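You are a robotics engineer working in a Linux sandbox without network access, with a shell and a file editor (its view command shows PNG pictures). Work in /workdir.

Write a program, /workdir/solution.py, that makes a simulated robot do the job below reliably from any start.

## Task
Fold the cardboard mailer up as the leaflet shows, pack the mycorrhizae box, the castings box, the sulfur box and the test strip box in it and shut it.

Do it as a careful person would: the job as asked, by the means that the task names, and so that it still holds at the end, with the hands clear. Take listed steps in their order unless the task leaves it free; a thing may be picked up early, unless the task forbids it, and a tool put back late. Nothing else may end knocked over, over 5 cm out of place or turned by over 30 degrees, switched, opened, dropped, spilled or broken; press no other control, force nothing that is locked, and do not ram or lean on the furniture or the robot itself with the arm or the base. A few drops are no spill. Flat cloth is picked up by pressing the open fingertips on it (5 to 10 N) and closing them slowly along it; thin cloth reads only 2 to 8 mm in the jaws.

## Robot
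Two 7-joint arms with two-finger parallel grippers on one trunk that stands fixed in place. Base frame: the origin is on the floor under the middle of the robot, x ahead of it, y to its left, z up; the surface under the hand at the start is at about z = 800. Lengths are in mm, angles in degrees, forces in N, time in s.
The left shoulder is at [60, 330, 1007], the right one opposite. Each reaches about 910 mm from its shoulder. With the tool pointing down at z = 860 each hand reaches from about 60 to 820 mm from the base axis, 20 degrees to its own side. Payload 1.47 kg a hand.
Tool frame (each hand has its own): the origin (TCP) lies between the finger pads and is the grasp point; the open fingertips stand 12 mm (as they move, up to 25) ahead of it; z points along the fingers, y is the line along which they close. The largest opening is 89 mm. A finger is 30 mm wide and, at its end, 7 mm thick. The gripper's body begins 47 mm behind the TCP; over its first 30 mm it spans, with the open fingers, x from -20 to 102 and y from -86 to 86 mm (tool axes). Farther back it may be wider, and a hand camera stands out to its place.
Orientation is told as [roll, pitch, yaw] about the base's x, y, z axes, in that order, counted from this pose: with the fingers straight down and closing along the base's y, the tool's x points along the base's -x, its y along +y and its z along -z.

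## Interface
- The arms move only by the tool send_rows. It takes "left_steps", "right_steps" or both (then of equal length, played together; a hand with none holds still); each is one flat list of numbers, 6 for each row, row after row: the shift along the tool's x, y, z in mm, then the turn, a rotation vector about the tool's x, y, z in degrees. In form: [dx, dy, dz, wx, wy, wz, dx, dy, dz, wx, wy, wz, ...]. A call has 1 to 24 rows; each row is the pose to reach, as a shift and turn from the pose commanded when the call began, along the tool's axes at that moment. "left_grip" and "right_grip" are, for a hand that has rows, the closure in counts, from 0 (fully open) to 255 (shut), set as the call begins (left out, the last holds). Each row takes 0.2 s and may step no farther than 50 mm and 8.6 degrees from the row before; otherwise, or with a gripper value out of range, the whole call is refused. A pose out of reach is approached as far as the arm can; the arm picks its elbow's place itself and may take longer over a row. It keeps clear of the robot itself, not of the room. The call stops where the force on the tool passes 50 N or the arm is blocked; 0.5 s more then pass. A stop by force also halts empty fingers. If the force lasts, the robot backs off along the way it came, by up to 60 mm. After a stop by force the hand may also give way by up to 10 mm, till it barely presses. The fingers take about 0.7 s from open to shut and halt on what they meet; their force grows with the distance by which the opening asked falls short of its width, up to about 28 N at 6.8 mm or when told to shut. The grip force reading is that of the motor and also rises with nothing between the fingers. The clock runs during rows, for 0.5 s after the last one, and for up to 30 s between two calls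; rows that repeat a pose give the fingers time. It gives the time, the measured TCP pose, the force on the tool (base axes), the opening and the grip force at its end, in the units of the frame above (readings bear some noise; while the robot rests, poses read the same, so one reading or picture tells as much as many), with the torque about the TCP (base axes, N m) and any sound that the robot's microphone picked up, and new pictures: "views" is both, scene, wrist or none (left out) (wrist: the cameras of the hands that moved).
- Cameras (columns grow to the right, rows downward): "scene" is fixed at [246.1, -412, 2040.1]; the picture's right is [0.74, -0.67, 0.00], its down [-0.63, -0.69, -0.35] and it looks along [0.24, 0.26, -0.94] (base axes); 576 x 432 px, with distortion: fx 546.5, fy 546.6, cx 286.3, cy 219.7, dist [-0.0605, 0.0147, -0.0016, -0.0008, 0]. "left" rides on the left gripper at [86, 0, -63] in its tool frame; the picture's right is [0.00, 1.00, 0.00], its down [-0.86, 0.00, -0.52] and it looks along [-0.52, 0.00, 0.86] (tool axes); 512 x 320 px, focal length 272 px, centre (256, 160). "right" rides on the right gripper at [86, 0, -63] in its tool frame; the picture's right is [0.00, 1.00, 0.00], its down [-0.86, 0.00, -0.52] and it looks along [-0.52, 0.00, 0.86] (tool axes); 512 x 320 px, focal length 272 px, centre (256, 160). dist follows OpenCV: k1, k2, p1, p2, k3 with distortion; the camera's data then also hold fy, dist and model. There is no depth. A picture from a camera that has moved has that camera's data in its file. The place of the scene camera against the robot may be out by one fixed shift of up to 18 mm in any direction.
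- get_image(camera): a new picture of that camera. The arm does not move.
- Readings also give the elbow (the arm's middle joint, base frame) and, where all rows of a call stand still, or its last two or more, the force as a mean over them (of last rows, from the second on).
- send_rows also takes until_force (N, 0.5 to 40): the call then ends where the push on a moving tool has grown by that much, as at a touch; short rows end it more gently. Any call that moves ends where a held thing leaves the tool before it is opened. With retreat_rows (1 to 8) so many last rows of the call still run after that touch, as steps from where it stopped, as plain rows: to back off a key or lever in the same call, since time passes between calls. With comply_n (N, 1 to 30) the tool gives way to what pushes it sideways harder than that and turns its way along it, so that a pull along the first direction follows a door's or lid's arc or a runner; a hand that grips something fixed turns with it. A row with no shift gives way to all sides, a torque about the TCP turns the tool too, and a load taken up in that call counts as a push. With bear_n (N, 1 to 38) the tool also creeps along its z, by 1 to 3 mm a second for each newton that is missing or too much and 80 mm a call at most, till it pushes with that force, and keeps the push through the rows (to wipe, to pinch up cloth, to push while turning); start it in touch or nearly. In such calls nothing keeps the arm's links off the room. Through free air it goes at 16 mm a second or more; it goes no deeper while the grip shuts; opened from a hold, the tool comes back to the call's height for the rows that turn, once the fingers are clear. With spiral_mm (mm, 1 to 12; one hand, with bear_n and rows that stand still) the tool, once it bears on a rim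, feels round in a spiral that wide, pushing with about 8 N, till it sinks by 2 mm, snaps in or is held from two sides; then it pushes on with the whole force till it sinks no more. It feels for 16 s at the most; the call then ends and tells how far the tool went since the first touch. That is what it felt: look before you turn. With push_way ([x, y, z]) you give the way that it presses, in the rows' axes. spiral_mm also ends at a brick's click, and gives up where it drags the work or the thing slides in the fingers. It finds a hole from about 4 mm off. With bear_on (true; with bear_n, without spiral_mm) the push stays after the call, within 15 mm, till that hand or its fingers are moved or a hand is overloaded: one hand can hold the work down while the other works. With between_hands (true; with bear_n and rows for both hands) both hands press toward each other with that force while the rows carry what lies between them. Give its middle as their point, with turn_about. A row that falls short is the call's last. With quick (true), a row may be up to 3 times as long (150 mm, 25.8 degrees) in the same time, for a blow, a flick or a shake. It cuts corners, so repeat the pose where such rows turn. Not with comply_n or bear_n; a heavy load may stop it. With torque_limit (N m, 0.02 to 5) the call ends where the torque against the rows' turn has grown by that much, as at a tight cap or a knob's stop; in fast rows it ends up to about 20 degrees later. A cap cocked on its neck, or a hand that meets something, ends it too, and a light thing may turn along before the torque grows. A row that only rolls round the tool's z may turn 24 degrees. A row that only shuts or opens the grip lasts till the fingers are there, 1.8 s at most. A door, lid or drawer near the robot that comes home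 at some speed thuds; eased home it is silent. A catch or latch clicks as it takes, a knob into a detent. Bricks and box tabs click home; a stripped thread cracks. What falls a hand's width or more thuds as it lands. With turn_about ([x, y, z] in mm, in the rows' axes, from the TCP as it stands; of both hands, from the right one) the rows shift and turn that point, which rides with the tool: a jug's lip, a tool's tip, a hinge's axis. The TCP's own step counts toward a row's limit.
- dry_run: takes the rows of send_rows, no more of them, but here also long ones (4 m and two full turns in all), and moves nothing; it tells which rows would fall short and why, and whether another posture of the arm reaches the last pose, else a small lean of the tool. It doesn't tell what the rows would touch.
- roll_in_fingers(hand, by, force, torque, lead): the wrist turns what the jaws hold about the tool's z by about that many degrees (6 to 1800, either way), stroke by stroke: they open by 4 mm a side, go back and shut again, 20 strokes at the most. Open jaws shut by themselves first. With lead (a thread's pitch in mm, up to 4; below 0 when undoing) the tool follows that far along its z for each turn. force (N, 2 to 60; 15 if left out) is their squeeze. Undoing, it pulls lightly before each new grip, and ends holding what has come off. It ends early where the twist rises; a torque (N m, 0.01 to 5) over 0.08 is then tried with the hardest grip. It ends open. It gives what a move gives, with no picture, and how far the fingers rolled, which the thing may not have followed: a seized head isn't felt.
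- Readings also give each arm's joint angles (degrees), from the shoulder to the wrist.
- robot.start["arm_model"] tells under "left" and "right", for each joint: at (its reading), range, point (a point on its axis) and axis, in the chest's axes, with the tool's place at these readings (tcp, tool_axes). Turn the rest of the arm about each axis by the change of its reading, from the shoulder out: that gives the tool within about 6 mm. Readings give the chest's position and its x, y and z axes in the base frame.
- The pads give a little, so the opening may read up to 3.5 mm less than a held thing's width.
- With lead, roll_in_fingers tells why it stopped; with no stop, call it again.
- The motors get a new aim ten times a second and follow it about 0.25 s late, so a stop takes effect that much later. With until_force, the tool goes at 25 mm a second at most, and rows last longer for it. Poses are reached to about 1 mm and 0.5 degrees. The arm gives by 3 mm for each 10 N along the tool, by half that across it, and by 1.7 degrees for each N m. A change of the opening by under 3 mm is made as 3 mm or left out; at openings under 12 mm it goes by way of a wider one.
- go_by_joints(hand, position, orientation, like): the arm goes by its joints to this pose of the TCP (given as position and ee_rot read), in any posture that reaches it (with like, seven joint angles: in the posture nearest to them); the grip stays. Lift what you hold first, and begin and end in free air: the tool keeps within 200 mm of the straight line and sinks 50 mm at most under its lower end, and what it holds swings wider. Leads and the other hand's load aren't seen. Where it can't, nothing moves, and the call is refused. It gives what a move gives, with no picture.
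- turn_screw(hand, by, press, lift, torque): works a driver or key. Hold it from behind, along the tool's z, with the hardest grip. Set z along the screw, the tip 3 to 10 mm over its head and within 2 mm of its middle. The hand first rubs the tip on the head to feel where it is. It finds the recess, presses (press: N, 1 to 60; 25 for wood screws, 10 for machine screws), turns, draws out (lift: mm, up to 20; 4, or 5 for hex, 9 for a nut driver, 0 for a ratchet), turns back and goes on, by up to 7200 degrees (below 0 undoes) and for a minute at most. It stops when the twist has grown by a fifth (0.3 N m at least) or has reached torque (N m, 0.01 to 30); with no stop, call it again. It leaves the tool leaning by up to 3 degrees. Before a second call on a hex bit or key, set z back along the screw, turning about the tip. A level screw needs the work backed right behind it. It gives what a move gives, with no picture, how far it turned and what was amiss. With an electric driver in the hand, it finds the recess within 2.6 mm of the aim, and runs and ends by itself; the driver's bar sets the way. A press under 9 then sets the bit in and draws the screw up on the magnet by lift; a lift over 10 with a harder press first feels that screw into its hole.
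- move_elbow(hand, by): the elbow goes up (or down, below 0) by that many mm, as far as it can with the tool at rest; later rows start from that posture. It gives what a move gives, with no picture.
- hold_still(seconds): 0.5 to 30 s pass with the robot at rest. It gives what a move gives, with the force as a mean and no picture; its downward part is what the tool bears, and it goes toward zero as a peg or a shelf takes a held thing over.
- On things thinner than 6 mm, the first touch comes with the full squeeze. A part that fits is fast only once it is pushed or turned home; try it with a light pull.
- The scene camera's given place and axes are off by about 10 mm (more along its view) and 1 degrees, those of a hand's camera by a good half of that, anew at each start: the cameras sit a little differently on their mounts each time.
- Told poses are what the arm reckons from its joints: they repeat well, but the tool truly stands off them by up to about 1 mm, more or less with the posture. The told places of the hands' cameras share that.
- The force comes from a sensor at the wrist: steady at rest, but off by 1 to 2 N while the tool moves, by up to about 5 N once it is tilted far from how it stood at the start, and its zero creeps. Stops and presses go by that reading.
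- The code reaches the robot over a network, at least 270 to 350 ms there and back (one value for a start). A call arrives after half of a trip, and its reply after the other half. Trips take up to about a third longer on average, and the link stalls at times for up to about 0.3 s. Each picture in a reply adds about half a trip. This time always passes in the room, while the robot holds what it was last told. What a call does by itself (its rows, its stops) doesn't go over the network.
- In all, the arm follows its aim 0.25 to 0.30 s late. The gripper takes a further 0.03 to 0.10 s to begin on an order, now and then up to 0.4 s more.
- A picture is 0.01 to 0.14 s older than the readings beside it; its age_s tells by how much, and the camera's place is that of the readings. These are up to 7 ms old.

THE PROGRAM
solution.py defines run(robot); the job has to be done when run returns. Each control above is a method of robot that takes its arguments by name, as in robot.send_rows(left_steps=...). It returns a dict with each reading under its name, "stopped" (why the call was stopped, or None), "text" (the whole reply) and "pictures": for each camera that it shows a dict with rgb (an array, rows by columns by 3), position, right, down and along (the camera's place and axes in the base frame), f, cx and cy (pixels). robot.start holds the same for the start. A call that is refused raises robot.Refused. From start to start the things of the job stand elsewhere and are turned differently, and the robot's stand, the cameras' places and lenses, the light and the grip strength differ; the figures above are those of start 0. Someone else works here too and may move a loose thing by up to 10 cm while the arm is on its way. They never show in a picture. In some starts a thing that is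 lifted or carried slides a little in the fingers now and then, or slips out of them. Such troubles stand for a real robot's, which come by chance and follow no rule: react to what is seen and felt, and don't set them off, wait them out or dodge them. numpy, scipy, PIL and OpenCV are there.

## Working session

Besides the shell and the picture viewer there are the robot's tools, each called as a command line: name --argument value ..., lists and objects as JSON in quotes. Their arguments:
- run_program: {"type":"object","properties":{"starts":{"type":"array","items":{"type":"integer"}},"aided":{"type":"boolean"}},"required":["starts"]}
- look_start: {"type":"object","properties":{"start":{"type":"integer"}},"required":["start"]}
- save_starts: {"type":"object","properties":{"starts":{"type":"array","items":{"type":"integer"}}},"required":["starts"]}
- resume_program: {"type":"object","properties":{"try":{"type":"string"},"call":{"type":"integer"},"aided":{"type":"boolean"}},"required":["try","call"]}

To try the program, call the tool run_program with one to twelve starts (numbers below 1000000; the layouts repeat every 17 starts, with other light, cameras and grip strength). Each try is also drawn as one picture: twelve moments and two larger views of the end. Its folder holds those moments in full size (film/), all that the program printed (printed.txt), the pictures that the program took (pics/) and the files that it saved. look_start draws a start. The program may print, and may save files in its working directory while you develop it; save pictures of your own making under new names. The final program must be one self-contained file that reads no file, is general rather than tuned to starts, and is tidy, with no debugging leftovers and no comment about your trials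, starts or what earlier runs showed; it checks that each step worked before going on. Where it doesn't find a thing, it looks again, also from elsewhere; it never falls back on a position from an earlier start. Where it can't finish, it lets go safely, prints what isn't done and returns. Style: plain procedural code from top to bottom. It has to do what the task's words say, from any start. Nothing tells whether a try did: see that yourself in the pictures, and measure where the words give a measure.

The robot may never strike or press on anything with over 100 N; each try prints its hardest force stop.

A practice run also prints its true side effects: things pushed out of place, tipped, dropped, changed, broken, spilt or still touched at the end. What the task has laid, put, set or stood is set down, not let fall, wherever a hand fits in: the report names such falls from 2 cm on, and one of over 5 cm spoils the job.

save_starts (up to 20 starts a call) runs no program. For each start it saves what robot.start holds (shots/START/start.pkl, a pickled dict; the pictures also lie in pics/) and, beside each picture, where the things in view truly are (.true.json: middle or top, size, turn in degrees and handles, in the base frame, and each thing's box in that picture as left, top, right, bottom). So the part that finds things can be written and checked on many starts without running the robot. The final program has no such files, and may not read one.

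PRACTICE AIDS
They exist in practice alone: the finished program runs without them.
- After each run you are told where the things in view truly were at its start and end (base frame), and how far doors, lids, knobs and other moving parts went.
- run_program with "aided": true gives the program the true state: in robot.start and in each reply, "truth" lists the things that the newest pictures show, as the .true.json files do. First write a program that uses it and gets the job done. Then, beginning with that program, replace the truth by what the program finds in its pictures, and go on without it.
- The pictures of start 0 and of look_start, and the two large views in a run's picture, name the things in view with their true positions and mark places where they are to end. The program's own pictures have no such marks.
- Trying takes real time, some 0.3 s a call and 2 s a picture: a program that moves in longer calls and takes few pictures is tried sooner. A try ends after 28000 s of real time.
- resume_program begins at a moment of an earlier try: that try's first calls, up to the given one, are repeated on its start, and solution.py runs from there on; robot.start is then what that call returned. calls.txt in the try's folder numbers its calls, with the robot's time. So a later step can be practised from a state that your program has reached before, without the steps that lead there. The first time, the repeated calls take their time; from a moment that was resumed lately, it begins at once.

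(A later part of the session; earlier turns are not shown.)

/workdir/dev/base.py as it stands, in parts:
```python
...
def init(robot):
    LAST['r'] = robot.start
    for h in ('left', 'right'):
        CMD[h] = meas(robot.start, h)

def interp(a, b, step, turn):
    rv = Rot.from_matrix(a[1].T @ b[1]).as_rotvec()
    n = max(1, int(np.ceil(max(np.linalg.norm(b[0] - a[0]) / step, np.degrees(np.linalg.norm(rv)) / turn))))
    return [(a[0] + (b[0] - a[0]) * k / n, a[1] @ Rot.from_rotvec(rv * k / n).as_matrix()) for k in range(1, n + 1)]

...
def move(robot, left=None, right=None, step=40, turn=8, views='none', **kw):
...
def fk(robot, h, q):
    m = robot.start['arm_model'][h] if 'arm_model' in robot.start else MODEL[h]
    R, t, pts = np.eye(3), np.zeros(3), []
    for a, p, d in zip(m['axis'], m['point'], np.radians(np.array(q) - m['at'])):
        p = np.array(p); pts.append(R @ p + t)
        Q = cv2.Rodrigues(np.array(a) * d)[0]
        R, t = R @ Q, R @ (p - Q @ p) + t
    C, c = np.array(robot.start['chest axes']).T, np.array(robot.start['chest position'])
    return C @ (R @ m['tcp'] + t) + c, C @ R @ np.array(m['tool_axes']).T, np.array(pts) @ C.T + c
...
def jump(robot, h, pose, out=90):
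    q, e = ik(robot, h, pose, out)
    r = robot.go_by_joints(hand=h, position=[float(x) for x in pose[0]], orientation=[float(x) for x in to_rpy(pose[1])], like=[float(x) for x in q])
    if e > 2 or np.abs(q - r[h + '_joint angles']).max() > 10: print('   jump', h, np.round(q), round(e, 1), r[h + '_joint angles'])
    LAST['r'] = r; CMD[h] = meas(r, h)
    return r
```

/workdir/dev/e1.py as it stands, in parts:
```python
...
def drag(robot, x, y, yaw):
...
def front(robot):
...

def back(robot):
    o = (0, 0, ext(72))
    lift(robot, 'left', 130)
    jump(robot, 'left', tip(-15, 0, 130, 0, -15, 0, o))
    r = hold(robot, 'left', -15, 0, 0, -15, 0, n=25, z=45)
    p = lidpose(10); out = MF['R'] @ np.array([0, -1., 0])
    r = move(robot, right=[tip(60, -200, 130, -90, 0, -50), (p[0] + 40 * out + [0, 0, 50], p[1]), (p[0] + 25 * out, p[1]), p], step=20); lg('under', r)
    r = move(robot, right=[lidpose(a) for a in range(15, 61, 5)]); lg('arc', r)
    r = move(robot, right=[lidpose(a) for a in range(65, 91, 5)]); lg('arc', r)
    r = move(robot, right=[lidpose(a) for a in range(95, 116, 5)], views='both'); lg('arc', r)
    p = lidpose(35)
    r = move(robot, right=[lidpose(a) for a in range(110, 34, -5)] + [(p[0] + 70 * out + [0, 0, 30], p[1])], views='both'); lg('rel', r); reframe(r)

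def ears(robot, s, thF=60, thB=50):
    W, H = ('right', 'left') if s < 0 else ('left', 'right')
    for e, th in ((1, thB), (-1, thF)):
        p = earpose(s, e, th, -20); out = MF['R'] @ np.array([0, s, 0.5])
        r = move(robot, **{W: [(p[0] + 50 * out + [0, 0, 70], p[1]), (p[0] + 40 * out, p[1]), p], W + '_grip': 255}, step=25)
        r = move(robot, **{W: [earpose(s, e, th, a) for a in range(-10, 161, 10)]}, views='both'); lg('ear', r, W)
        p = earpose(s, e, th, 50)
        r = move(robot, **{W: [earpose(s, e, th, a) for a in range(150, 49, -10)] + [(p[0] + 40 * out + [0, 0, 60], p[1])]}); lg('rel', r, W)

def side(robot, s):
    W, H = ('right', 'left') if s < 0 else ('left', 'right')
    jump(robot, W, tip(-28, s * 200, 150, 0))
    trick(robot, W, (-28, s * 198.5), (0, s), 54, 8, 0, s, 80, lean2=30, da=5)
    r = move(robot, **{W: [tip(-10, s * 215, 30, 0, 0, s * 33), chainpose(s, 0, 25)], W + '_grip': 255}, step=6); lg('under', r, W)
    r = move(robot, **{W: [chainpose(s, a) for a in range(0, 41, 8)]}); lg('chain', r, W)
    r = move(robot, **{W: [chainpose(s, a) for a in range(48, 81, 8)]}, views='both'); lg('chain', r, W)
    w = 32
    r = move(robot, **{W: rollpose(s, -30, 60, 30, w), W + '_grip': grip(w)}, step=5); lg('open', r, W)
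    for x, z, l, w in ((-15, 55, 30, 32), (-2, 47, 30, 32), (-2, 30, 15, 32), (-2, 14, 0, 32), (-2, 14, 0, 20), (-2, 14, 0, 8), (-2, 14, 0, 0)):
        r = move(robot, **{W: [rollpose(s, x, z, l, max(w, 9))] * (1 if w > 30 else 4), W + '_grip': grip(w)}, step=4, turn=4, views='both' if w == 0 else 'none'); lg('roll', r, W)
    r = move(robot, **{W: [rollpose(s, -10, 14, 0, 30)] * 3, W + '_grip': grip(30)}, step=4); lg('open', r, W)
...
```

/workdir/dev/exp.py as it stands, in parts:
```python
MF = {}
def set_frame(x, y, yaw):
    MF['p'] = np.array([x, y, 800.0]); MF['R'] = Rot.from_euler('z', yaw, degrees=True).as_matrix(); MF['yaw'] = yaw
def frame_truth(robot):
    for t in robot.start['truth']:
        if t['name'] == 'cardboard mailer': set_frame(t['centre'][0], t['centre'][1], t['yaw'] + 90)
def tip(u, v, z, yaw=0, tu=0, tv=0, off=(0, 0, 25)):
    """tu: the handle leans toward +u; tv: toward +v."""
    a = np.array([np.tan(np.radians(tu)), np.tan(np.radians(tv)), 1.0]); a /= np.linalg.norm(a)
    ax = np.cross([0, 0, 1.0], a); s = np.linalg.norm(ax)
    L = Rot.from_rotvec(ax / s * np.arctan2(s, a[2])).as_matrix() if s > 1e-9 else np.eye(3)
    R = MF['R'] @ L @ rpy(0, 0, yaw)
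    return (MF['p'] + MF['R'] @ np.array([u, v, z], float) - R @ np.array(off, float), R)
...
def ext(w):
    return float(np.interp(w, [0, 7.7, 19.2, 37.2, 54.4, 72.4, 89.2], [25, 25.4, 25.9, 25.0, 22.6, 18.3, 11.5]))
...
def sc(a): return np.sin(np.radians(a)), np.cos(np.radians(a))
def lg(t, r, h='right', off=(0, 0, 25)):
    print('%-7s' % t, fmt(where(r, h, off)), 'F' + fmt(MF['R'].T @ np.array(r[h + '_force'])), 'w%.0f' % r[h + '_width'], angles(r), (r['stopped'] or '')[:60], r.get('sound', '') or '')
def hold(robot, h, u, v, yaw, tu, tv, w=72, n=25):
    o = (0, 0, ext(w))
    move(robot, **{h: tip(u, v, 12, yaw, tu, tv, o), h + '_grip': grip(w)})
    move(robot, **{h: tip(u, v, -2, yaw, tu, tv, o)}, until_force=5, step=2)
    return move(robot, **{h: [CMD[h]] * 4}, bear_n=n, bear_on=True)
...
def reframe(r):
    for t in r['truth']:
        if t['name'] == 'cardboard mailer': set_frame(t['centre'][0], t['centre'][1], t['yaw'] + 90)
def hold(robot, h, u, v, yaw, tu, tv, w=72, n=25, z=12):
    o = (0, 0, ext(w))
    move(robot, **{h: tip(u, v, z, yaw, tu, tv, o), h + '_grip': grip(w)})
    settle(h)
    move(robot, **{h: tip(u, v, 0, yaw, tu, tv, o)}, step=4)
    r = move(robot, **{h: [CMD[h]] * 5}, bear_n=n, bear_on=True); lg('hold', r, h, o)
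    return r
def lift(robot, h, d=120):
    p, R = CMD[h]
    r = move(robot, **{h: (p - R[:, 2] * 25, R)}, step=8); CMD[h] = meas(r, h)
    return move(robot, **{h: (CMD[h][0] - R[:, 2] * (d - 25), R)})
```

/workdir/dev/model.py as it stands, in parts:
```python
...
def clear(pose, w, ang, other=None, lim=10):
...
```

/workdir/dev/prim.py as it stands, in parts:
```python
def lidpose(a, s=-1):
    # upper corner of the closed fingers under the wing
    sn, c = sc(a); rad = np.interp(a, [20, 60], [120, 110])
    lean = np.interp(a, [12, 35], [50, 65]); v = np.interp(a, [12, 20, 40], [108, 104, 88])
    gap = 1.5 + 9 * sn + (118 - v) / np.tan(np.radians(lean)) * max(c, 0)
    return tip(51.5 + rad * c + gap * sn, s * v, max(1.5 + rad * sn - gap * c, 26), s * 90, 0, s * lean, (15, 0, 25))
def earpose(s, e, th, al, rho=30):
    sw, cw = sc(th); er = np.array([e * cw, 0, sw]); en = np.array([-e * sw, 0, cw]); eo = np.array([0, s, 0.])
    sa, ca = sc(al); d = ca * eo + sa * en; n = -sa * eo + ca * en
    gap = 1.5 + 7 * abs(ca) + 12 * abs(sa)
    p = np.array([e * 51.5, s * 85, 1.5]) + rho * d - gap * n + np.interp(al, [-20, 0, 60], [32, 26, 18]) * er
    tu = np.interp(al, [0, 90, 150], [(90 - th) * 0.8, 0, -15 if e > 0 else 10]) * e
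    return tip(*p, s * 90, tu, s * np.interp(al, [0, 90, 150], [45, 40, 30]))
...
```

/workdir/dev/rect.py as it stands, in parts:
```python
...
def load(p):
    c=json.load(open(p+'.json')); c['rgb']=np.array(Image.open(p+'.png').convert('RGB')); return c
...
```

View /workdir/runs/027_start9/film.png

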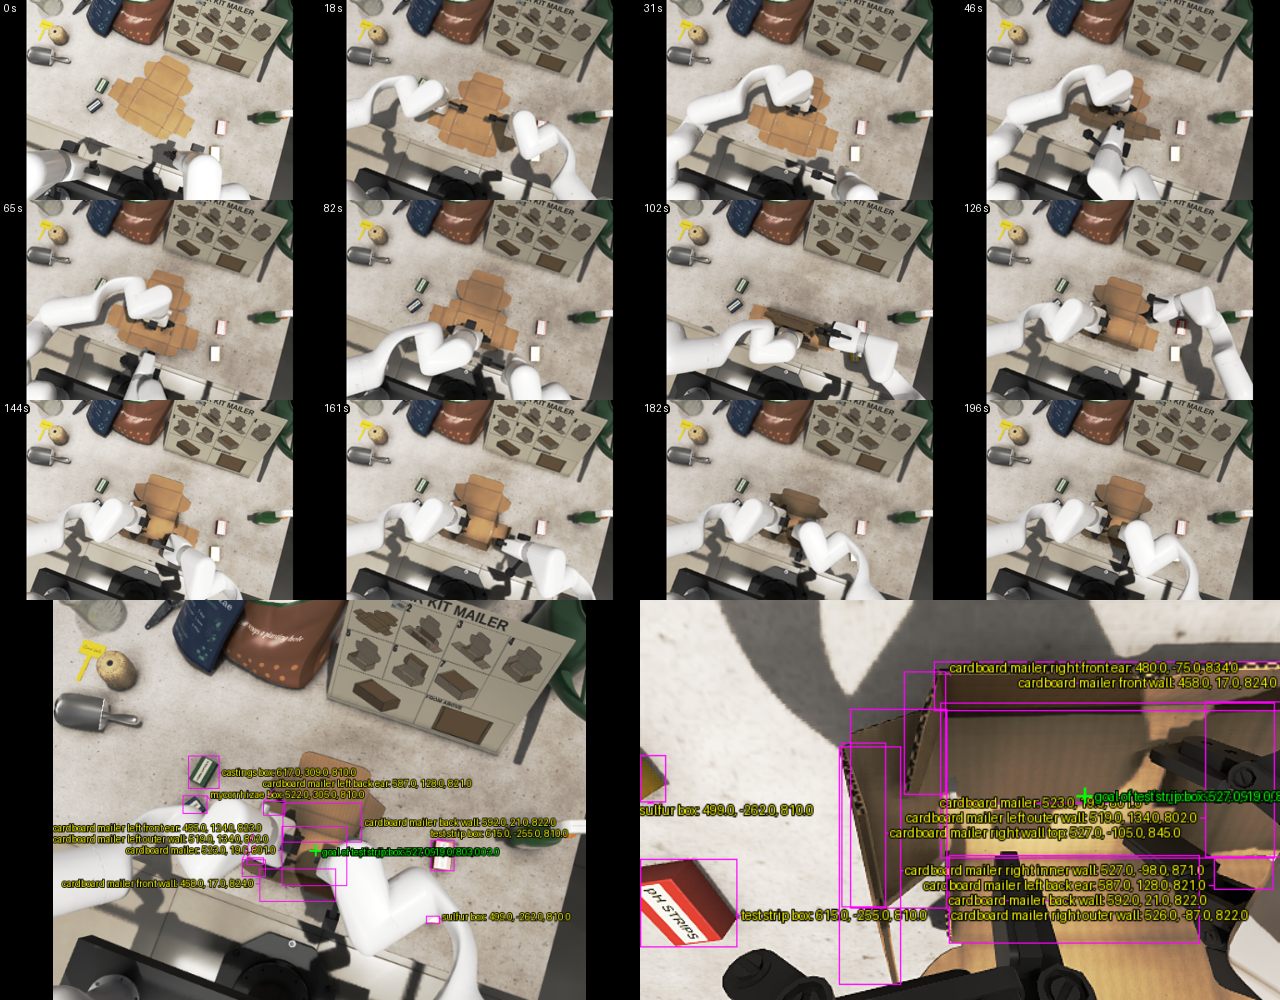

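```bash
cd /workdir; ls runs/027_start9/pics | tr '\n' ' '; python3 -c "
import json
d=json.load(open('shots/9/pics/000_scene.true.json'))
for t in d['things']: print(t)
" | cut -c1-420
```

```text
000_left.json 000_left.png 000_right.json 000_right.png 000_scene.json 000_scene.png 010_left.json 010_left.png 010_right.json 010_right.png 010_scene.json 010_scene.png 038_right.json 038_right.png 038_scene.json 038_scene.png 051_right.json 051_right.png 051_scene.json 051_scene.png 052_right.json 052_right.png 052_scene.json 052_scene.png 062_right.json 062_right.png 062_scene.json 062_scene.png 066_right.json 066_right.png 066_scene.json 066_scene.png 080_right.json 080_right.png 080_scene.json 080_scene.png 089_right.json 089_right.png 089_scene.json 089_scene.png 091_right.json 091_right.png 091_scene.json 091_scene.png {'name': 'cardboard mailer', 'centre': [599.0, 67.0, 801.0], 'size': [176.0, 103.0, 3.0], 'yaw': -100.0, 'tilt': 0, 'foot_top_z': [800.0, 803.0], 'box': [219, 190, 318, 275]}
{'name': 'mycorrhizae box', 'centre': [522.0, 305.0, 810.0], 'size': [62.0, 38.0, 20.0], 'yaw': -31.0, 'tilt': 0, 'foot_top_z': [800.0, 820.0], 'box': [129, 211, 166, 246]}
{'name': 'cardboard mailer inside', 'top': [603.0, 66.0, 803.0], 'size': [132.0, 76.0], 'yaw': -100.0}
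{'name': 'castings box', 'centre': [617.0, 309.0, 810.0], 'size': [62.0, 38.0, 20.0], 'yaw': -9.0, 'tilt': 0, 'foot_top_z': [800.0, 820.0], 'box': [146, 168, 179, 203]}
{'name': 'sulfur box', 'centre': [499.0, -262.0, 810.0], 'size': [62.0, 38.0, 20.0], 'yaw': 16.0, 'tilt': 0, 'foot_top_z': [800.0, 820.0], 'box': [396, 316, 417, 349]}
{'name': 'test strip box', 'centre': [615.0, -255.0, 810.0], 'size': [62.0, 38.0, 20.0], 'yaw': 11.0, 'tilt': 0, 'foot_top_z': [800.0, 820.0], 'box': [408, 259, 433, 292]}
{'name': 'cardboard mailer right front ear', 'centre': [505.0, -26.0, 801.0], 'handles': [[506.0, -44.0, 801.0]], 'moves': 'turns', 'axis': [-0.99, 0.17, 0.0], 'pivot': [507.0, -4.0, 801.0], 'now': -0.0, 'shut_open': [90.0, 0.0], 'box': [280, 276, 312, 301]}
{'name': 'cardboard mailer right inner wall', 'centre': [569.0, -105.0, 801.0], 'handles': [[566.0, -123.0, 801.0]], 'moves': 'turns', 'axis': [-0.99, 0.17, 0.0], 'pivot': [573.0, -79.0, 801.0], 'now': -0.0, 'shut_open': [90.0, 0.0], 'box': [321, 247, 364, 299]}
{'name': 'cardboard mailer right wall top', 'centre': [574.0, -76.0, 801.0], 'moves': 'turns', 'axis': [-0.99, 0.17, 0.0], 'pivot': [575.0, -73.0, 801.0], 'now': -0.0, 'shut_open': [90.0, 0.0], 'box': [317, 245, 343, 288]}
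{'name': 'cardboard mailer right outer wall', 'centre': [579.0, -47.0, 801.0], 'moves': 'turns', 'axis': [-0.99, 0.17, 0.0], 'pivot': [584.0, -20.0, 801.0], 'now': -0.0, 'shut_open': [90.0, 0.0], 'box': [294, 231, 342, 289]}
{'name': 'cardboard mailer front wall', 'centre': [522.0, 80.0, 801.0], 'moves': 'turns', 'axis': [0.17, 0.99, 0.0], 'pivot': [548.0, 75.0, 801.0], 'now': 0.0, 'shut_open': [90.0, 0.0], 'box': [208, 234, 293, 297]}
{'name': 'cardboard mailer right back ear', 'centre': [656.0, -52.0, 801.0], 'handles': [[649.0, -68.0, 801.0]], 'moves': 'turns', 'axis': [-0.99, 0.17, 0.0], 'pivot': [662.0, -31.0, 801.0], 'now': 0.0, 'shut_open': [90.0, 0.0], 'box': [318, 210, 345, 239]}
{'name': 'cardboard mailer back wall', 'centre': [676.0, 53.0, 801.0], 'moves': 'turns', 'axis': [-0.17, -0.99, 0.0], 'pivot': [649.0, 58.0, 801.0], 'now': -0.0, 'shut_open': [90.0, 0.0], 'box': [246, 170, 329, 231]}
{'name': 'cardboard mailer left front ear', 'centre': [542.0, 185.0, 801.0], 'handles': [[548.0, 202.0, 801.0]], 'moves': 'turns', 'axis': [0.99, -0.17, 0.0], 'pivot': [536.0, 164.0, 801.0], 'now': -0.0, 'shut_open': [90.0, 0.0], 'box': [193, 226, 220, 255]}
{'name': 'cardboard mailer right lid wing', 'centre': [735.0, -55.0, 801.0], 'handles': [[743.0, -73.0, 801.0]], 'moves': 'turns', 'axis': [-0.99, 0.17, 0.0], 'pivot': [736.0, -35.0, 801.0], 'now': 0.0, 'shut_open': [90.0, 0.0], 'box': [327, 169, 361, 207]}
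{'name': 'cardboard mailer lid', 'centre': [751.0, 40.0, 801.0], 'moves': 'turns', 'axis': [-0.17, -0.99, 0.0], 'pivot': [702.0, 49.0, 801.0], 'now': -0.0, 'shut_open': [90.0, 0.0], 'box': [261, 132, 349, 206]}
```

```bash
cd /workdir; cat dev/mont.py; python3 -c "
from PIL import Image
ims=[Image.open(f'runs/027_start9/pics/{n}_right.png') for n in ('062','066','080','089')]
M=Image.new('RGB',(1024,640))
for i,m in enumerate(ims): M.paste(m,((i%2)*512,(i//2)*320))
M.save('v/a.png')"
```

```text
import sys
from PIL import Image, ImageDraw
def mont(files, out, cols=3, scale=1.0, rot=None):
    ims=[]
    for f in files:
        im=Image.open(f).convert('RGB')
        if rot and 'scene' not in f and '/film/' not in f: im=im.rotate(rot,expand=True)
        im=im.resize((int(im.width*scale),int(im.height*scale)),Image.LANCZOS)
        ImageDraw.Draw(im).text((4,4),f.split('/')[-1],fill=(255,255,0))
        ims.append(im)
    w=max(i.width for i in ims); h=max(i.height for i in ims)
    W=Image.new('RGB',(w*cols,h*((len(ims)+cols-1)//cols)))
    for i,im in enumerate(ims): W.paste(im,(w*(i%cols),h*(i//cols)))
    W.save(out)
if __name__=='__main__':
    mont(sys.argv[5:],sys.argv[1],int(sys.argv[2]),float(sys.argv[3]),int(sys.argv[4]))
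```

View /workdir/v/a.png

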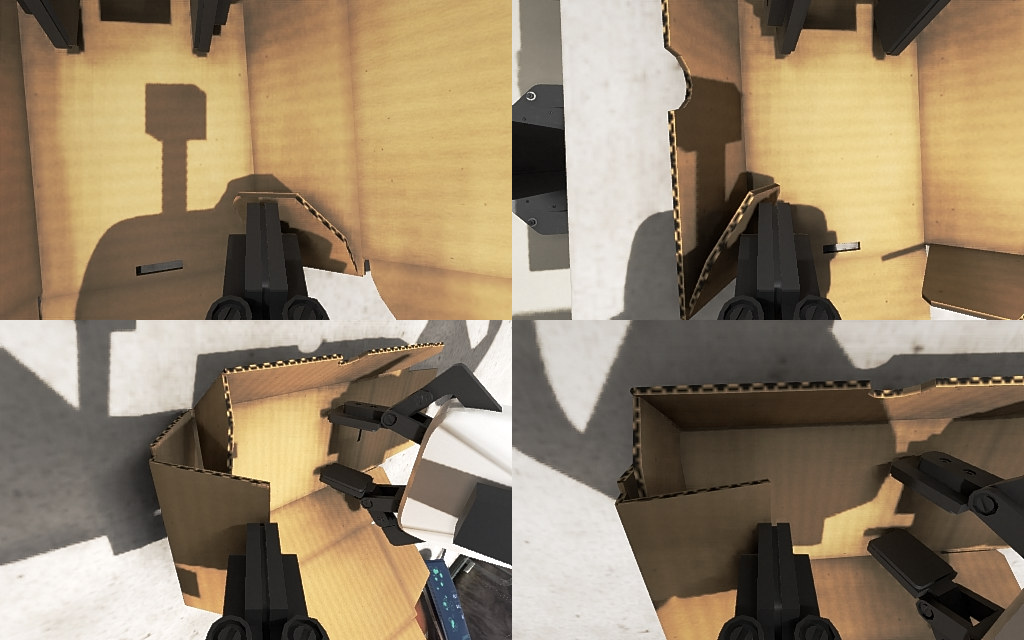

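```bash
cd /workdir; python3 - <<'E'
import pickle
s=pickle.load(open('shots/9/start.pkl','rb'))
open('dev/m9.py','w').write('MODEL = '+repr(s['arm_model'])+'\n')
print(s['arm_model']['left'])
s0=pickle.load(open('shots/0/start.pkl','rb'))
print(s0['arm_model']['left'])
E
cat > dev/e2.py <<'E'
def run(robot):
    init(robot); set_frame(518, 28, 1.5)
    def push(a, rr=40, gap=8.5):
        s, c = sc(a)
        return tip(-52 - rr * c - gap * s, -30, 1.5 + rr * s - gap * c, -90, -np.interp(a, [30, 90, 140], [40, 40, 30]))
    lg('start', robot.start)
    def cyc(top, wait):
        r = move(robot, right=[push(b) for b in range(50, top + 1, 10)]); lg('push', r)
        if wait: r = robot.hold_still(seconds=wait); lg('wait', r)
        r = move(robot, right=[push(b) for b in range(top - 10, 39, -10)]); lg('rel', r)
    r = move(robot, right=[push(b) for b in range(140, 39, -10)]); lg('rel', r)
    r = robot.hold_still(seconds=20); lg('wait', r)
    cyc(150, 0); cyc(150, 0); cyc(150, 30); cyc(170, 0); cyc(190, 0); cyc(190, 10)
    r = robot.hold_still(seconds=20); lg('wait', r)
E
cat dev/base.py dev/m9.py dev/exp.py dev/prim.py dev/e2.py > solution.py
```

```text
{'at': [63.6, -34.5, -24.66, 118.48, -13.76, 93.37, -137.86], 'range': [[-175.0, 175.0], [-116.0, 118.0], [-175.0, 175.0], [-3.0, 181.0], [-175.0, 175.0], [-95.0, 178.0], [-175.0, 175.0]], 'point': [[60.0, 330.0, 0.0], [60.0, 330.0, 0.0], [-13.8, 478.7, 241.5], [23.3, 453.2, 268.5], [286.2, 240.8, 364.0], [286.2, 240.8, 364.0], [342.7, 190.0, 267.1]], 'axis': [[0.0, 0.0, -1.0], [0.8957, 0.4446, 0.0], [0.2518, -0.5073, -0.8241], [0.6611, 0.7121, -0.2364], [-0.7413, 0.6685, -0.0594], [0.6696, 0.7427, 0.0011], [-0.0011, -0.0004, 1.0]], 'slides': [False, False, False, False, False, False, False], 'tcp': [342.9, 190.0,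 117.3], 'tool_axes': [[-1.0, -0.0018, -0.0011], [-0.0018, 1.0, 0.0004], [0.0011, 0.0004, -1.0]]}
{'at': [61.11, -27.42, -22.82, 117.78, -10.27, 87.79, -138.93], 'range': [[-175.0, 175.0], [-116.0, 118.0], [-175.0, 175.0], [-3.0, 181.0], [-175.0, 175.0], [-95.0, 178.0], [-175.0, 175.0]], 'point': [[60.0, 330.0, 0.0], [60.0, 330.0, 0.0], [-5.2, 448.1, 260.1], [33.4, 420.4, 282.4], [302.9, 204.2, 345.5], [302.9, 204.2, 345.5], [360.2, 154.3, 248.5]], 'axis': [[0.0, 0.0, -1.0], [0.8755, 0.4831, 0.0], [0.2225, -0.4032, -0.8877], [0.6407, 0.7467, -0.1786], [-0.7538, 0.656, 0.0383], [0.6564, 0.7544, -0.0004], [0.0, 0.0005, 1.0]], 'slides': [False, False, False, False, False, False, False], 'tcp': [360.2, 154.2, 98.7], 'tool_axes': [[-1.0, -0.0008, 0.0], [-0.0008, 1.0, -0.0005], [0.0, -0.0005, -1.0]]}
```

resume_program --try "027_start9" --call 26 --aided true

```text
start 9: the program ran to its end; ended at 199 s after 17 calls; force stops 1, the hardest at 52 N; side effects: kit box is still touched; picture: runs/028_start9/film.png
truly, at the start (base frame, mm): cardboard mailer middle [599.0, 67.0, 801.0], turned -100.0 degrees; mycorrhizae box middle [522.0, 305.0, 810.0], turned -31.0 degrees; cardboard mailer inside top [603.0, 66.0, 803.0], turned -100.0 degrees; castings box middle [617.0, 309.0, 810.0], turned -9.0 degrees; sulfur box middle [499.0, -262.0, 810.0], turned 16.0 degrees; test strip box middle [615.0, -255.0, 810.0], turned 11.0 degrees; cardboard mailer right front ear middle [505.0, -26.0, 801.0], turned to -0.0 degrees (shut 90.0, open 0.0); cardboard mailer right inner wall middle [569.0, -105.0, 801.0], turned to -0.0 degrees (shut 90.0, open 0.0); cardboard mailer right wall top middle [574.0, -76.0, 801.0], turned to -0.0 degrees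 (shut 90.0, open 0.0); cardboard mailer right outer wall middle [579.0, -47.0, 801.0], turned to -0.0 degrees (shut 90.0, open 0.0); cardboard mailer front wall middle [522.0, 80.0, 801.0], turned to 0.0 degrees (shut 90.0, open 0.0); cardboard mailer right back ear middle [656.0, -52.0, 801.0], turned to 0.0 degrees (shut 90.0, open 0.0); cardboard mailer back wall middle [676.0, 53.0, 801.0], turned to -0.0 degrees (shut 90.0, open 0.0); cardboard mailer left front ear middle [542.0, 185.0, 801.0], turned to -0.0 degrees (shut 90.0, open 0.0); cardboard mailer right lid wing middle [735.0, -55.0, 801.0], turned to 0.0 degrees (shut 90.0, open 0.0); cardboard mailer lid middle [751.0, 40.0, 801.0], turned to -0.0 degrees (shut 90.0, open 0.0)
truly, at the end (base frame, mm): cardboard mailer middle [524.0, 29.0, 801.0], turned -88.0 degrees; mycorrhizae box middle [522.0, 305.0, 810.0], turned -31.0 degrees; cardboard mailer inside top [528.0, 30.0, 803.0], turned -88.0 degrees; castings box middle [617.0, 309.0, 810.0], turned -9.0 degrees; sulfur box middle [499.0, -262.0, 810.0], turned 16.0 degrees; test strip box middle [615.0, -255.0, 810.0], turned 11.0 degrees; cardboard mailer front wall middle [472.0, 28.0, 828.0], turned to 90.2 degrees (shut 90.0, open 0.0); cardboard mailer back wall middle [599.0, 32.0, 812.0], turned to 23.9 degrees (shut 90.0, open 0.0); cardboard mailer right front ear middle [465.0, -77.0, 827.0], turned to -28.2 degrees (shut 90.0, open 0.0); cardboard mailer right outer wall middle [527.0, -86.0, 802.0], turned to 0.5 degrees (shut 90.0, open 0.0); cardboard mailer left outer wall middle [520.0, 144.0, 802.0], turned to 0.2 degrees (shut 90.0, open 0.0); cardboard mailer right back ear middle [601.0, -75.0, 812.0], turned to 0.0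 degrees (shut 90.0, open 0.0); cardboard mailer left back ear middle [594.0, 139.0, 812.0], turned to 0.1 degrees (shut 90.0, open 0.0); cardboard mailer left front ear middle [458.0, 132.0, 827.0], turned to -28.2 degrees (shut 90.0, open 0.0); cardboard mailer lid middle [669.0, 34.0, 843.0], turned to 0.2 degrees (shut 90.0, open 0.0); cardboard mailer right wall top middle [528.0, -115.0, 802.0], turned to -0.0 degrees (shut 90.0, open 0.0)
truly, parts that move: cardboard mailer right front ear turns from 90 (shut) to 0 (open) degrees: -0 at the start, -54.4 to -0 on the way, -28.2 at the end; cardboard mailer right inner wall turns from 90 (shut) to 0 (open) degrees: -0 at the start, -0 to -0 on the way, 0 at the end; cardboard mailer right wall top turns from 90 (shut) to 0 (open) degrees: -0 at the start, -0 to -0 on the way, -0 at the end; cardboard mailer right outer wall turns from 90 (shut) to 0 (open) degrees: -0 at the start, -0 to 2.5 on the way, 0.5 at the end; cardboard mailer front wall turns from 90 (shut) to 0 (open) degrees: 0 at the start, 0 to 153.5 on the way, 90.2 at the end; cardboard mailer right back ear turns from 90 (shut) to 0 (open) degrees: 0 at the start, 0 to 0.1 on the way, 0 at the end; cardboard mailer back wall turns from 90 (shut) to 0 (open) degrees: -0 at the start, -0 to 59 on the way, 23.9 at the end; cardboard mailer left front ear turns from 90 (shut) to 0 (open) degrees: -0 at the start, -54.4 to -0 on the way, -28.2 at the end
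start   (-23.5,-27.5,30.9) F(-4.7,-0.3,2.7) w0 @[518, 28, 801] 2 tilt0 B=23.9 F=135.4 lfe=-1.6 rfe=-1.6  
rel     (-92.9,-30.6,23.8) F(-14.4,-7.0,15.3) w0 @[518, 28, 801] 2 tilt0 B=23.9 F=46.2 lfe=-1.4 rfe=-1.4  
wait    (-93.0,-30.3,23.3) F(-13.8,-5.8,14.2) w0 @[519, 28, 801] 1 tilt0 B=23.9 F=45.1 lfe=-1.4 rfe=-1.4  
push    (-24.2,-31.9,26.7) F(-7.9,-2.4,5.0) w0 @[519, 28, 801] 1 tilt0 B=23.9 F=138.3 lfe=-6 rfe=-6  
rel     (-87.7,-30.9,17.5) F(-0.3,0.2,0.0) w0 @[519, 28, 801] 1 tilt0 B=23.9 F=73.9 lfe=-0.9 rfe=-0.9  
push    (-23.3,-31.1,27.7) F(-6.8,-2.1,5.1) w0 @[519, 28, 801] 1 tilt0 B=23.9 F=138 lfe=-5.5 rfe=-5.5  
rel     (-88.3,-31.1,16.9) F(-0.1,0.5,-0.1) w0 @[519, 28, 801] 1 tilt0 B=23.9 F=76.4 lfe=-1 rfe=-1  
push    (-23.3,-31.3,27.4) F(-6.4,-2.2,5.1) w0 @[519, 28, 801] 1 tilt0 B=23.9 F=138 lfe=-5.8 rfe=-5.8  
wait    (-22.6,-31.2,27.2) F(-4.8,-1.7,4.3) w0 @[519, 28, 801] 1 tilt0 B=23.9 F=139.1 lfe=-9.2 rfe=-9.2  
rel     (-87.7,-30.6,17.6) F(0.0,0.1,0.1) w0 @[519, 28, 801] 1 tilt0 B=23.9 F=82.9 lfe=-0.9 rfe=-0.9  
push    (-18.7,-31.0,22.1) F(-17.3,-7.3,19.7) w0 @[520, 28, 801] 1 tilt0 B=23.9 F=147.1 lfe=-25.6 rfe=-25.6  
rel     (-87.5,-31.0,17.1) F(0.3,0.2,0.2) w0 @[520, 28, 801] 1 tilt0 B=23.9 F=85.3 lfe=-17.5 rfe=-17.5  
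   NOTE stopped in row 15 (right hand): the force on the tool passed its limit at 52 N (the readings are from after the stop); the commanded pose is now the measured one [[74.3, 17.1, -35.9, 130.5, -37.3, 14.9, -15.1]]
push    (-15.8,-30.8,18.7) F(-2.5,-0.5,4.4) w0 @[521, 28, 801] 1 tilt0 B=23.9 F=153.5 lfe=-54.4 rfe=-54.4 stopped in row 15 (right hand): the force on the tool passed 
rel     (-87.7,-30.0,18.2) F(0.2,0.1,0.1) w0 @[521, 28, 801] 1 tilt0 B=23.9 F=88.4 lfe=-28.2 rfe=-28.2  
push    (-14.1,-28.7,18.5) F(-20.8,-11.5,36.3) w0 @[523, 29, 801] 2 tilt0 B=23.9 F=152.9 lfe=-52.8 rfe=-52.8  
wait    (-13.0,-28.3,18.3) F(-19.5,-10.6,35.4) w0 @[524, 29, 801] 2 tilt0 B=23.9 F=153 lfe=-53.5 rfe=-53.5  
rel     (-88.7,-29.7,18.4) F(0.2,-0.0,0.0) w0 @[524, 29, 801] 2 tilt0 B=23.9 F=90.2 lfe=-28.2 rfe=-28.2  
wait    (-88.6,-29.6,18.7) F(0.4,0.1,0.1) w0 @[524, 29, 801] 2 tilt0 B=23.9 F=90.2 lfe=-28.2 rfe=-28.2
```

```bash
cd /workdir; cat >> dev/prim.py <<'E'
def chainpt(a, t, d):
    # point on the back of the inner wall: x inward from the outer crease, z up
    p = np.array([0, 1.5])
    for L, b in ((53, a), (6.7, a + min(t, 11) + max(t - 111, 0)), (d, a + t)):
        sn, c = sc(b); p = p + L * np.array([-c, sn])
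    return p + 1.5 * np.array([-sn, -c])
def sidepose(s, x, z, lean, w, finger, u=-10, back=0):
    # finger: 1 outer, -1 inner, 0 middle
    return tip(u, s * (88.3 - x), z, 0, 0, s * lean, (0, s * finger * (w / 2 + back), ext(w)))
E
cat > dev/c1.py <<'E'
import sys; sys.path.insert(0,'dev')
exec(open('dev/base.py').read()+open('dev/exp.py').read()+open('dev/prim.py').read())
from model import clear
set_frame(0,0,0)
for v,l in ((150,20),(165,20),(175,15)):
  H=(tip(0,v,3,270,0,l,(0,0,ext(72))),72)
  print(v,l,[clear(*H,dict(F=78,B=b),None,15) for b in (30,60,90,110,135)])
for a in (90,110,125,140,150): print('lid',a,clear(lidpose(a),0,dict(F=78,B=a-8),H,8))
H=(tip(0,45,3,270,0,20,(0,0,ext(50))),50)
print(clear(*H,dict(F=78,B=78),None,30))
A=dict(F=75,B=75,rfe=85,rbe=85,rlw=15)
for a in (0,30,60,90): print('s1',a,clear(sidepose(-1,*chainpt(a,68,32),30,45,1),45,dict(A,row=a,rwt=11,riw=57),H,20))
for a,t,l in ((42,35,38),(60,50,38),(90,72,38)): print('s2',a,clear(sidepose(-1,*chainpt(a,t,30),l,40,-1),40,dict(A,row=a,rwt=11,riw=t-11),H,20))
for z,l,t in ((47,20,95),(40,0,125),(22,0,140)): print('s3',z,clear(sidepose(-1,-2,z,l,40,1),40,dict(A,row=90,rwt=max(11,t-100),riw=t-max(11,t-100)),H,25))
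print(clear(sidepose(-1,3.3,15,0,10,0),10,dict(A,row=90,rwt=90,riw=90),H,25))
E
python3 dev/c1.py
```

```text
150 20 ['fing-/table=-2 fing+/table=-2 fing+/liw=-1 fing-/liw=-1 fing-/lwt=1 fing+/lwt=1 fing-/low=3 fing+/low=3 fing-/lfe=10 fing+/lbe=13', 'fing-/table=-2 fing+/table=-2 fing+/liw=-1 fing-/liw=-1 fing-/lwt=1 fing+/lwt=1 fing-/low=3 fing+/low=3 fing-/lfe=10 fing+/lbe=11', 'fing-/table=-2 fing+/table=-2 fing+/liw=-1 fing-/liw=-1 fing-/lwt=1 fing+/lwt=1 fing-/low=3 fing+/low=3 fing+/lbe=9 fing-/lfe=10', 'fing-/table=-2 fing+/table=-2 fing+/liw=-1 fing-/liw=-1 fing-/lwt=1 fing+/lwt=1 fing-/low=3 fing+/low=3 fing+/lbe=6 fing-/lfe=10 xbox/llw=13', 'fing-/table=-2 fing+/table=-2 fing+/liw=-1 fing-/liw=-1 fing-/lwt=1 fing+/lwt=1 fing-/low=3 fing+/low=3 fing+/lbe=5 fing-/lfe=10']
165 20 ['fing-/table=-2 fing+/table=-2 fing+/liw=-1 fing-/liw=-1 fing+/lwt=6 fing-/lwt=6 fing+/low=11 fing-/low=11', 'fing-/table=-2 fing+/table=-2 fing+/liw=-1 fing-/liw=-1 fing+/lwt=6 fing-/lwt=6 fing+/low=11 fing-/low=11', 'fing-/table=-2 fing+/table=-2 fing+/liw=-1 fing-/liw=-1 fing+/lwt=6 fing-/lwt=6 fing+/low=11 fing-/low=11', 'fing-/table=-2 fing+/table=-2 fing+/liw=-1 fing-/liw=-1 fing+/lwt=6 fing-/lwt=6 fing+/low=11 fing-/low=11', 'fing-/table=-2 fing+/table=-2 fing+/liw=-1 fing-/liw=-1 fing+/lwt=6 fing-/lwt=6 fing+/low=11 fing-/low=11']
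175 15 ['fing-/liw=-1 fing+/liw=-1 fing-/table=-1 fing+/table=-1 fing+/lwt=13 fing-/lwt=13', 'fing-/liw=-1 fing+/liw=-1 fing-/table=-1 fing+/table=-1 fing+/lwt=13 fing-/lwt=13', 'fing-/liw=-1 fing+/liw=-1 fing-/table=-1 fing+/table=-1 fing+/lwt=13 fing-/lwt=13', 'fing-/liw=-1 fing+/liw=-1 fing-/table=-1 fing+/table=-1 fing+/lwt=13 fing-/lwt=13', 'fing-/liw=-1 fing+/liw=-1 fing-/table=-1 fing+/table=-1 fing+/lwt=13 fing-/lwt=13']
lid 90 fing+/rlw=-1 fing-/rlw=-0 knuck+/rlw=6
lid 110 fing+/rlw=-1 fing-/rlw=1 knuck+/rlw=7
lid 125 fing+/rlw=-1 fing-/rlw=-1 knuck+/rlw=5
lid 140 fing+/rlw=-1 fing-/rlw=-1 knuck+/rlw=4
lid 150 fing+/rlw=-1 fing-/rlw=-1 knuck+/rlw=2 fing-/rfe=5
fing-/table=-2 fing+/table=-2 knuck+/llw=-1 fing+/base=-1 fing-/base=-1 knuck+/LID=-1 knuck+/B=3 knuck-/F=3 body/llw=11 body/LID=11 body/B=13 body/F=13 fing+/B=13 fing-/F=13 body/lbe=13 body/lfe=13 knuck+/lbe=13 knuck-/lfe=14 knuck-/base=25 knuck+/base=25 fing-/low=26 fing+/low=26 fing+/LID=26 fing+/lbe=27 fing-/lfe=27 knuck-/table=28 knuck+/table=28 body/TUCK=30
s1 0 fing-/riw=-0 knuck-/riw=19
s1 30 fing-/riw=-0
s1 60 fing-/riw=-0
s1 90 fing-/riw=-1 fing-/rwt=19
s2 42 fing+/riw=-1 knuck+/riw=12
s2 60 fing+/riw=-1 knuck+/riw=20
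s2 90 fing+/riw=0 fing-/rfe=0 fing-/row=1 fing-/rwt=5 fing-/riw=11 fing-/rbe=11
s3 47 fing-/rfe=-0 fing-/row=0 fing+/riw=1 fing-/rwt=3 fing-/riw=7 fing-/rbe=11
s3 40 fing-/rfe=-0 fing-/row=0 fing-/rwt=1 fing+/riw=2 fing-/riw=4 fing-/rbe=9 knuck-/rwt=19 knuck-/riw=20 knuck-/row=21
s3 22 fing-/rfe=-0 fing+/riw=0 fing-/row=0 fing-/rwt=1 fing-/rbe=4 fing-/riw=5 knuck-/rwt=9 knuck-/row=11 knuck-/riw=11 knuck-/rfe=14 fing+/base=19 fing-/base=19 fing+/table=22 fing-/table=22 knuck-/rbe=23
fing-/rfe=-1 fing+/riw=0 fing-/row=0 fing+/rwt=2 fing-/rwt=2 fing-/rbe=4 knuck+/riw=5 knuck-/row=5 knuck+/rwt=6 knuck-/rwt=6 fing+/rfe=6 fing+/row=7 fing-/riw=7 fing+/rbe=8 knuck-/rfe=10 knuck+/row=11 knuck-/riw=11 fing+/base=12 fing-/base=12 knuck+/rfe=14 fing+/table=15 fing-/table=15 knuck-/rbe=21 knuck+/rbe=24
```

```bash
cd /workdir; python3 - <<'E'
s=open('dev/e1.py').read()
a=s.index('def back(robot)')
s=s[:a]
s=s.replace("""lg('push', r)
    r = move(robot, right=[push(b) for b in range(140, 49, -10)] + [tip(-120, -30, 60, -90, -40)""","""lg('push', r)
    robot.hold_still(seconds=20)
    r = move(robot, right=[push(b) for b in range(140, 69, -10)] + [tip(-110, -30, 55, -90, -40)""")
s+='''def back(robot):
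    o = (0, 0, ext(72))
    lift(robot, 'left', 130)
    jump(robot, 'left', tip(0, 168, 130, 270, 0, 18, o))
    r = hold(robot, 'left', 0, 168, 270, 0, 18, n=25)
    p = lidpose(10); out = MF['R'] @ np.array([0, -1., 0])
    r = move(robot, right=[tip(60, -200, 130, -90, 0, -50), (p[0] + 40 * out + [0, 0, 50], p[1]), (p[0] + 25 * out, p[1]), p], step=20); lg('under', r)
    r = move(robot, right=[lidpose(a) for a in range(15, 61, 5)]); lg('arc', r)
    r = move(robot, right=[lidpose(a) for a in range(65, 91, 5)]); lg('arc', r)
    r = move(robot, right=[lidpose(a) for a in range(95, 141, 5)], views='both'); lg('arc', r)
    r = robot.hold_still(seconds=20); lg('wait', r)
    p = lidpose(55)
    r = move(robot, right=[lidpose(a) for a in range(135, 54, -5)] + [(p[0] + 70 * out + [0, 0, 30], p[1])], views='both'); lg('rel', r); reframe(r)

def ears(robot, s, thF=82, thB=82):
    W, H = ('right', 'left') if s < 0 else ('left', 'right')
    for e, th in ((1, thB), (-1, thF)):
        p = earpose(s, e, th, -20); out = MF['R'] @ np.array([0, s, 0.5])
        r = move(robot, **{W: [(p[0] + 50 * out + [0, 0, 70], p[1]), (p[0] + 40 * out, p[1]), p], W + '_grip': 255}, step=25)
        r = move(robot, **{W: [earpose(s, e, th, a) for a in range(-10, 161, 10)]}); lg('ear', r, W)
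        robot.hold_still(seconds=5)
        p = earpose(s, e, th, 50)
        r = move(robot, **{W: [earpose(s, e, th, a) for a in range(150, 49, -10)] + [(p[0] + 40 * out + [0, 0, 60], p[1])]}); lg('rel', r, W)

def run(robot):
    init(robot); frame_truth(robot)
    drag(robot, 515, 25, 0); front(robot); back(robot)
    lift(robot, 'left', 150)
    jump(robot, 'left', tip(-8, 45, 170, 0, 0, 20))
    r = hold(robot, 'left', -8, 45, 0, 0, 20, w=0, z=20); lg('held', r, 'left')
    ears(robot, -1)
    jump(robot, 'right', tip(-28, -200, 150, 0))
'''
open('dev/e1.py','w').write(s)
E
cat dev/base.py dev/m9.py dev/exp.py dev/prim.py dev/e1.py > solution.py
```

```text
(no output)
```

run_program --starts '[9]' --aided true

```text
start 9: the program ran to its end; ended at 197 s after 55 calls; force stops 0; side effects: kit box is still touched; picture: runs/029_start9/film.png
truly, at the start (base frame, mm): cardboard mailer middle [599.0, 67.0, 801.0], turned -100.0 degrees; mycorrhizae box middle [522.0, 305.0, 810.0], turned -31.0 degrees; cardboard mailer inside top [603.0, 66.0, 803.0], turned -100.0 degrees; castings box middle [617.0, 309.0, 810.0], turned -9.0 degrees; sulfur box middle [499.0, -262.0, 810.0], turned 16.0 degrees; test strip box middle [615.0, -255.0, 810.0], turned 11.0 degrees; cardboard mailer right front ear middle [505.0, -26.0, 801.0], turned to -0.0 degrees (shut 90.0, open 0.0); cardboard mailer right inner wall middle [569.0, -105.0, 801.0], turned to -0.0 degrees (shut 90.0, open 0.0); cardboard mailer right wall top middle [574.0, -76.0, 801.0], turned to -0.0 degrees (shut 90.0, open 0.0); cardboard mailer right outer wall middle [579.0, -47.0, 801.0], turned to -0.0 degrees (shut 90.0, open 0.0); cardboard mailer front wall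 middle [522.0, 80.0, 801.0], turned to 0.0 degrees (shut 90.0, open 0.0); cardboard mailer right back ear middle [656.0, -52.0, 801.0], turned to 0.0 degrees (shut 90.0, open 0.0); cardboard mailer back wall middle [676.0, 53.0, 801.0], turned to -0.0 degrees (shut 90.0, open 0.0); cardboard mailer left front ear middle [542.0, 185.0, 801.0], turned to -0.0 degrees (shut 90.0, open 0.0); cardboard mailer right lid wing middle [735.0, -55.0, 801.0], turned to 0.0 degrees (shut 90.0, open 0.0); cardboard mailer lid middle [751.0, 40.0, 801.0], turned to -0.0 degrees (shut 90.0, open 0.0)
truly, at the end (base frame, mm): cardboard mailer middle [529.0, 30.0, 801.0], turned -83.0 degrees; mycorrhizae box middle [522.0, 305.0, 810.0], turned -31.0 degrees; cardboard mailer inside top [533.0, 30.0, 803.0], turned -83.0 degrees; castings box middle [617.0, 309.0, 810.0], turned -9.0 degrees; sulfur box middle [499.0, -262.0, 810.0], turned 16.0 degrees; test strip box middle [615.0, -255.0, 810.0], turned 11.0 degrees; cardboard mailer left outer wall middle [516.0, 144.0, 802.0], turned to 0.1 degrees (shut 90.0, open 0.0); cardboard mailer front wall middle [467.0, 22.0, 825.0], turned to 64.5 degrees (shut 90.0, open 0.0); cardboard mailer left front ear middle [454.0, 129.0, 824.0], turned to -1.1 degrees (shut 90.0, open 0.0); cardboard mailer left wall top middle [512.0, 174.0, 802.0], turned to -0.1 degrees (shut 90.0, open 0.0); cardboard mailer back wall middle [604.0, 39.0, 812.0], turned to 23.5 degrees (shut 90.0, open 0.0); cardboard mailer left back ear middle [590.0, 145.0, 812.0], turned to 0.1 degrees (shut 90.0, open 0.0); cardboard mailer left inner wall middle [509.0, 202.0, 802.0], turned to 0.2 degrees (shut 90.0, open 0.0); cardboard mailer right front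 ear middle [496.0, -55.0, 834.0], turned to 101.3 degrees (shut 90.0, open 0.0); cardboard mailer left lid wing middle [663.0, 142.0, 843.0], turned to 0.1 degrees (shut 90.0, open 0.0); cardboard mailer lid middle [674.0, 47.0, 842.0], turned to -0.2 degrees (shut 90.0, open 0.0)
truly, parts that move: cardboard mailer right front ear turns from 90 (shut) to 0 (open) degrees: -0 at the start, -1.1 to 172 on the way, 101.3 at the end; cardboard mailer right inner wall turns from 90 (shut) to 0 (open) degrees: -0 at the start, -0 to 0.2 on the way, 0.2 at the end; cardboard mailer right wall top turns from 90 (shut) to 0 (open) degrees: -0 at the start, -0 to 0.3 on the way, 0.3 at the end; cardboard mailer right outer wall turns from 90 (shut) to 0 (open) degrees: -0 at the start, -0 to 2.5 on the way, 0 at the end; cardboard mailer front wall turns from 90 (shut) to 0 (open) degrees: 0 at the start, 0 to 134.8 on the way, 64.5 at the end; cardboard mailer right back ear turns from 90 (shut) to 0 (open) degrees: 0 at the start, -0.1 to 0 on the way, -0.1 at the end; cardboard mailer back wall turns from 90 (shut) to 0 (open) degrees: -0 at the start, -0 to 59.8 on the way, 23.5 at the end; cardboard mailer left front ear turns from 90 (shut) to 0 (open) degrees: -0 at the start, -1.1 to -0 on the way, -1.1 at the end
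1,3.3) w0 @[517, 29, 802] 1 tilt0  
pulled  (59.9,-154.2,-0.5) F(-0.1,0.0,0.0) w0 @[517, 29, 802] 1 tilt0  
up      (66.0,-173.9,120.1) F(-0.1,-0.2,0.1) w0 @[517, 29, 802] 1 tilt0  
hold    (78.8,9.1,5.6) F(-1.9,4.0,25.2) w74 @[517, 29, 802] 1 tilt0  
table   (-109.6,-30.4,0.3) F(0.6,-1.2,2.4) w44 @[517, 29, 802] 1 tilt0  
pre     (-103.0,-29.1,0.0) F(-9.0,-0.5,5.0) w46 @[517, 29, 802] 1 tilt0  
arc     (-94.7,-29.6,48.0) F(-8.6,-1.0,0.7) w46 @[519, 29, 816] 1 tilt16 B=15.2 F=7  
arc     (-20.8,-28.6,129.7) F(-3.9,-0.5,2.9) w45 @[543, 30, 846] 1 tilt60 B=59.8 F=5.1 low=2.5 row=2.2  
off     (-117.3,-29.7,65.5) F(0.0,0.1,-0.1) w44 @[523, 29, 824] 1 tilt26 B=25.2 F=1.3 low=1.6 row=1.5  
under   (-90.7,-29.3,13.6) F(-0.2,0.3,0.0) w0 @[522, 29, 824] 1 tilt25 B=24.9 F=1.3 low=1.6 row=1.5  
lift    (-90.8,-29.4,13.2) F(-0.2,0.3,-0.1) w0 @[523, 29, 824] 1 tilt25 B=24.8 F=1.3 row=1.3  
hold    (10.3,-1.9,11.1) F(-4.6,5.2,26.9) w74 @[518, 29, 810] 1 tilt10 B=24.4 F=15.9 low=2.4 row=2.3  
push    (-22.4,-27.7,31.7) F(-3.8,0.1,1.8) w0 @[518, 29, 801] 2 tilt0 B=24 F=134.7 lfe=-0.8 rfe=-0.8  
rel     (-99.4,-179.2,129.5) F(-0.3,0.3,-0.1) w0 @[518, 28, 801] 1 tilt0 B=24 F=80.2 lfe=-1.1 rfe=-1.1  
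hold    (0.8,167.9,6.1) F(-7.4,1.9,26.2) w74 @[518, 28, 802] 1 tilt0 B=24 F=80.2 lfe=-1.1 rfe=-1.1  
under   (172.1,-115.7,14.4) F(0.0,0.3,-0.2) w0 @[518, 28, 802] 1 tilt0 B=24 lfe=-1.1  
arc     (120.9,-93.0,75.1) F(-0.0,-0.1,-0.5) w0 @[518, 31, 832] 1 tilt13 lfe=-1.1 liw=5.2 low=2.7 lwt=5.2 rlw=2.8  
arc     (62.4,-93.1,97.6) F(0.0,0.3,-0.2) w0 @[519, 28, 802] 2 tilt0 lfe=-1.1 rfe=-1.1 rlw=1.2  
arc     (-27.9,-93.4,63.8) F(0.1,-0.0,0.2) w0 @[519, 28, 802] 2 tilt0 F=80.1 lfe=-1.1 rfe=-1.1  
wait    (-27.7,-93.3,64.2) F(0.2,0.1,0.2) w0 @[519, 28, 802] 2 tilt0 F=80.1 lfe=-1.1 rfe=-1.1  
rel     (129.4,-162.3,99.3) F(0.3,-0.1,0.1) w0 @[519, 28, 802] 2 tilt0 lfe=-1.1 rlw=1.2  
hold    (-7.0,44.0,2.6) F(-8.9,10.0,23.3) w0 @[519, 28, 801] 2 tilt0 B=23.6 F=80.1 lfe=-1.1 rlw=1.2  
held    (-7.0,44.0,2.6) F(-8.9,10.0,23.3) w0 @[519, 28, 801] 2 tilt0 B=23.6 F=80.1 lfe=-1.1 rlw=1.2  
ear     (31.8,-60.1,22.9) F(0.2,-0.0,0.2) w0 @[519, 28, 801] 2 tilt0 B=23.6 F=80.1 lfe=-1.1 rfe=-1.1  
rel     (41.5,-154.9,103.4) F(0.3,0.2,-0.1) w0 @[519, 27, 801] 2 tilt0 B=23.6 F=80.1 lfe=-1.1  
ear     (-32.0,-60.7,22.8) F(1.4,-0.3,1.2) w0 @[529, 30, 801] 7 tilt0 B=23.5 F=59.4 lfe=-1.1 rfe=172  
rel     (-40.8,-156.1,102.6) F(-0.2,0.2,-0.1) w0 @[529, 30, 801] 7 tilt0 B=23.5 F=64.5 lfe=-1.1 rfe=101.3
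```

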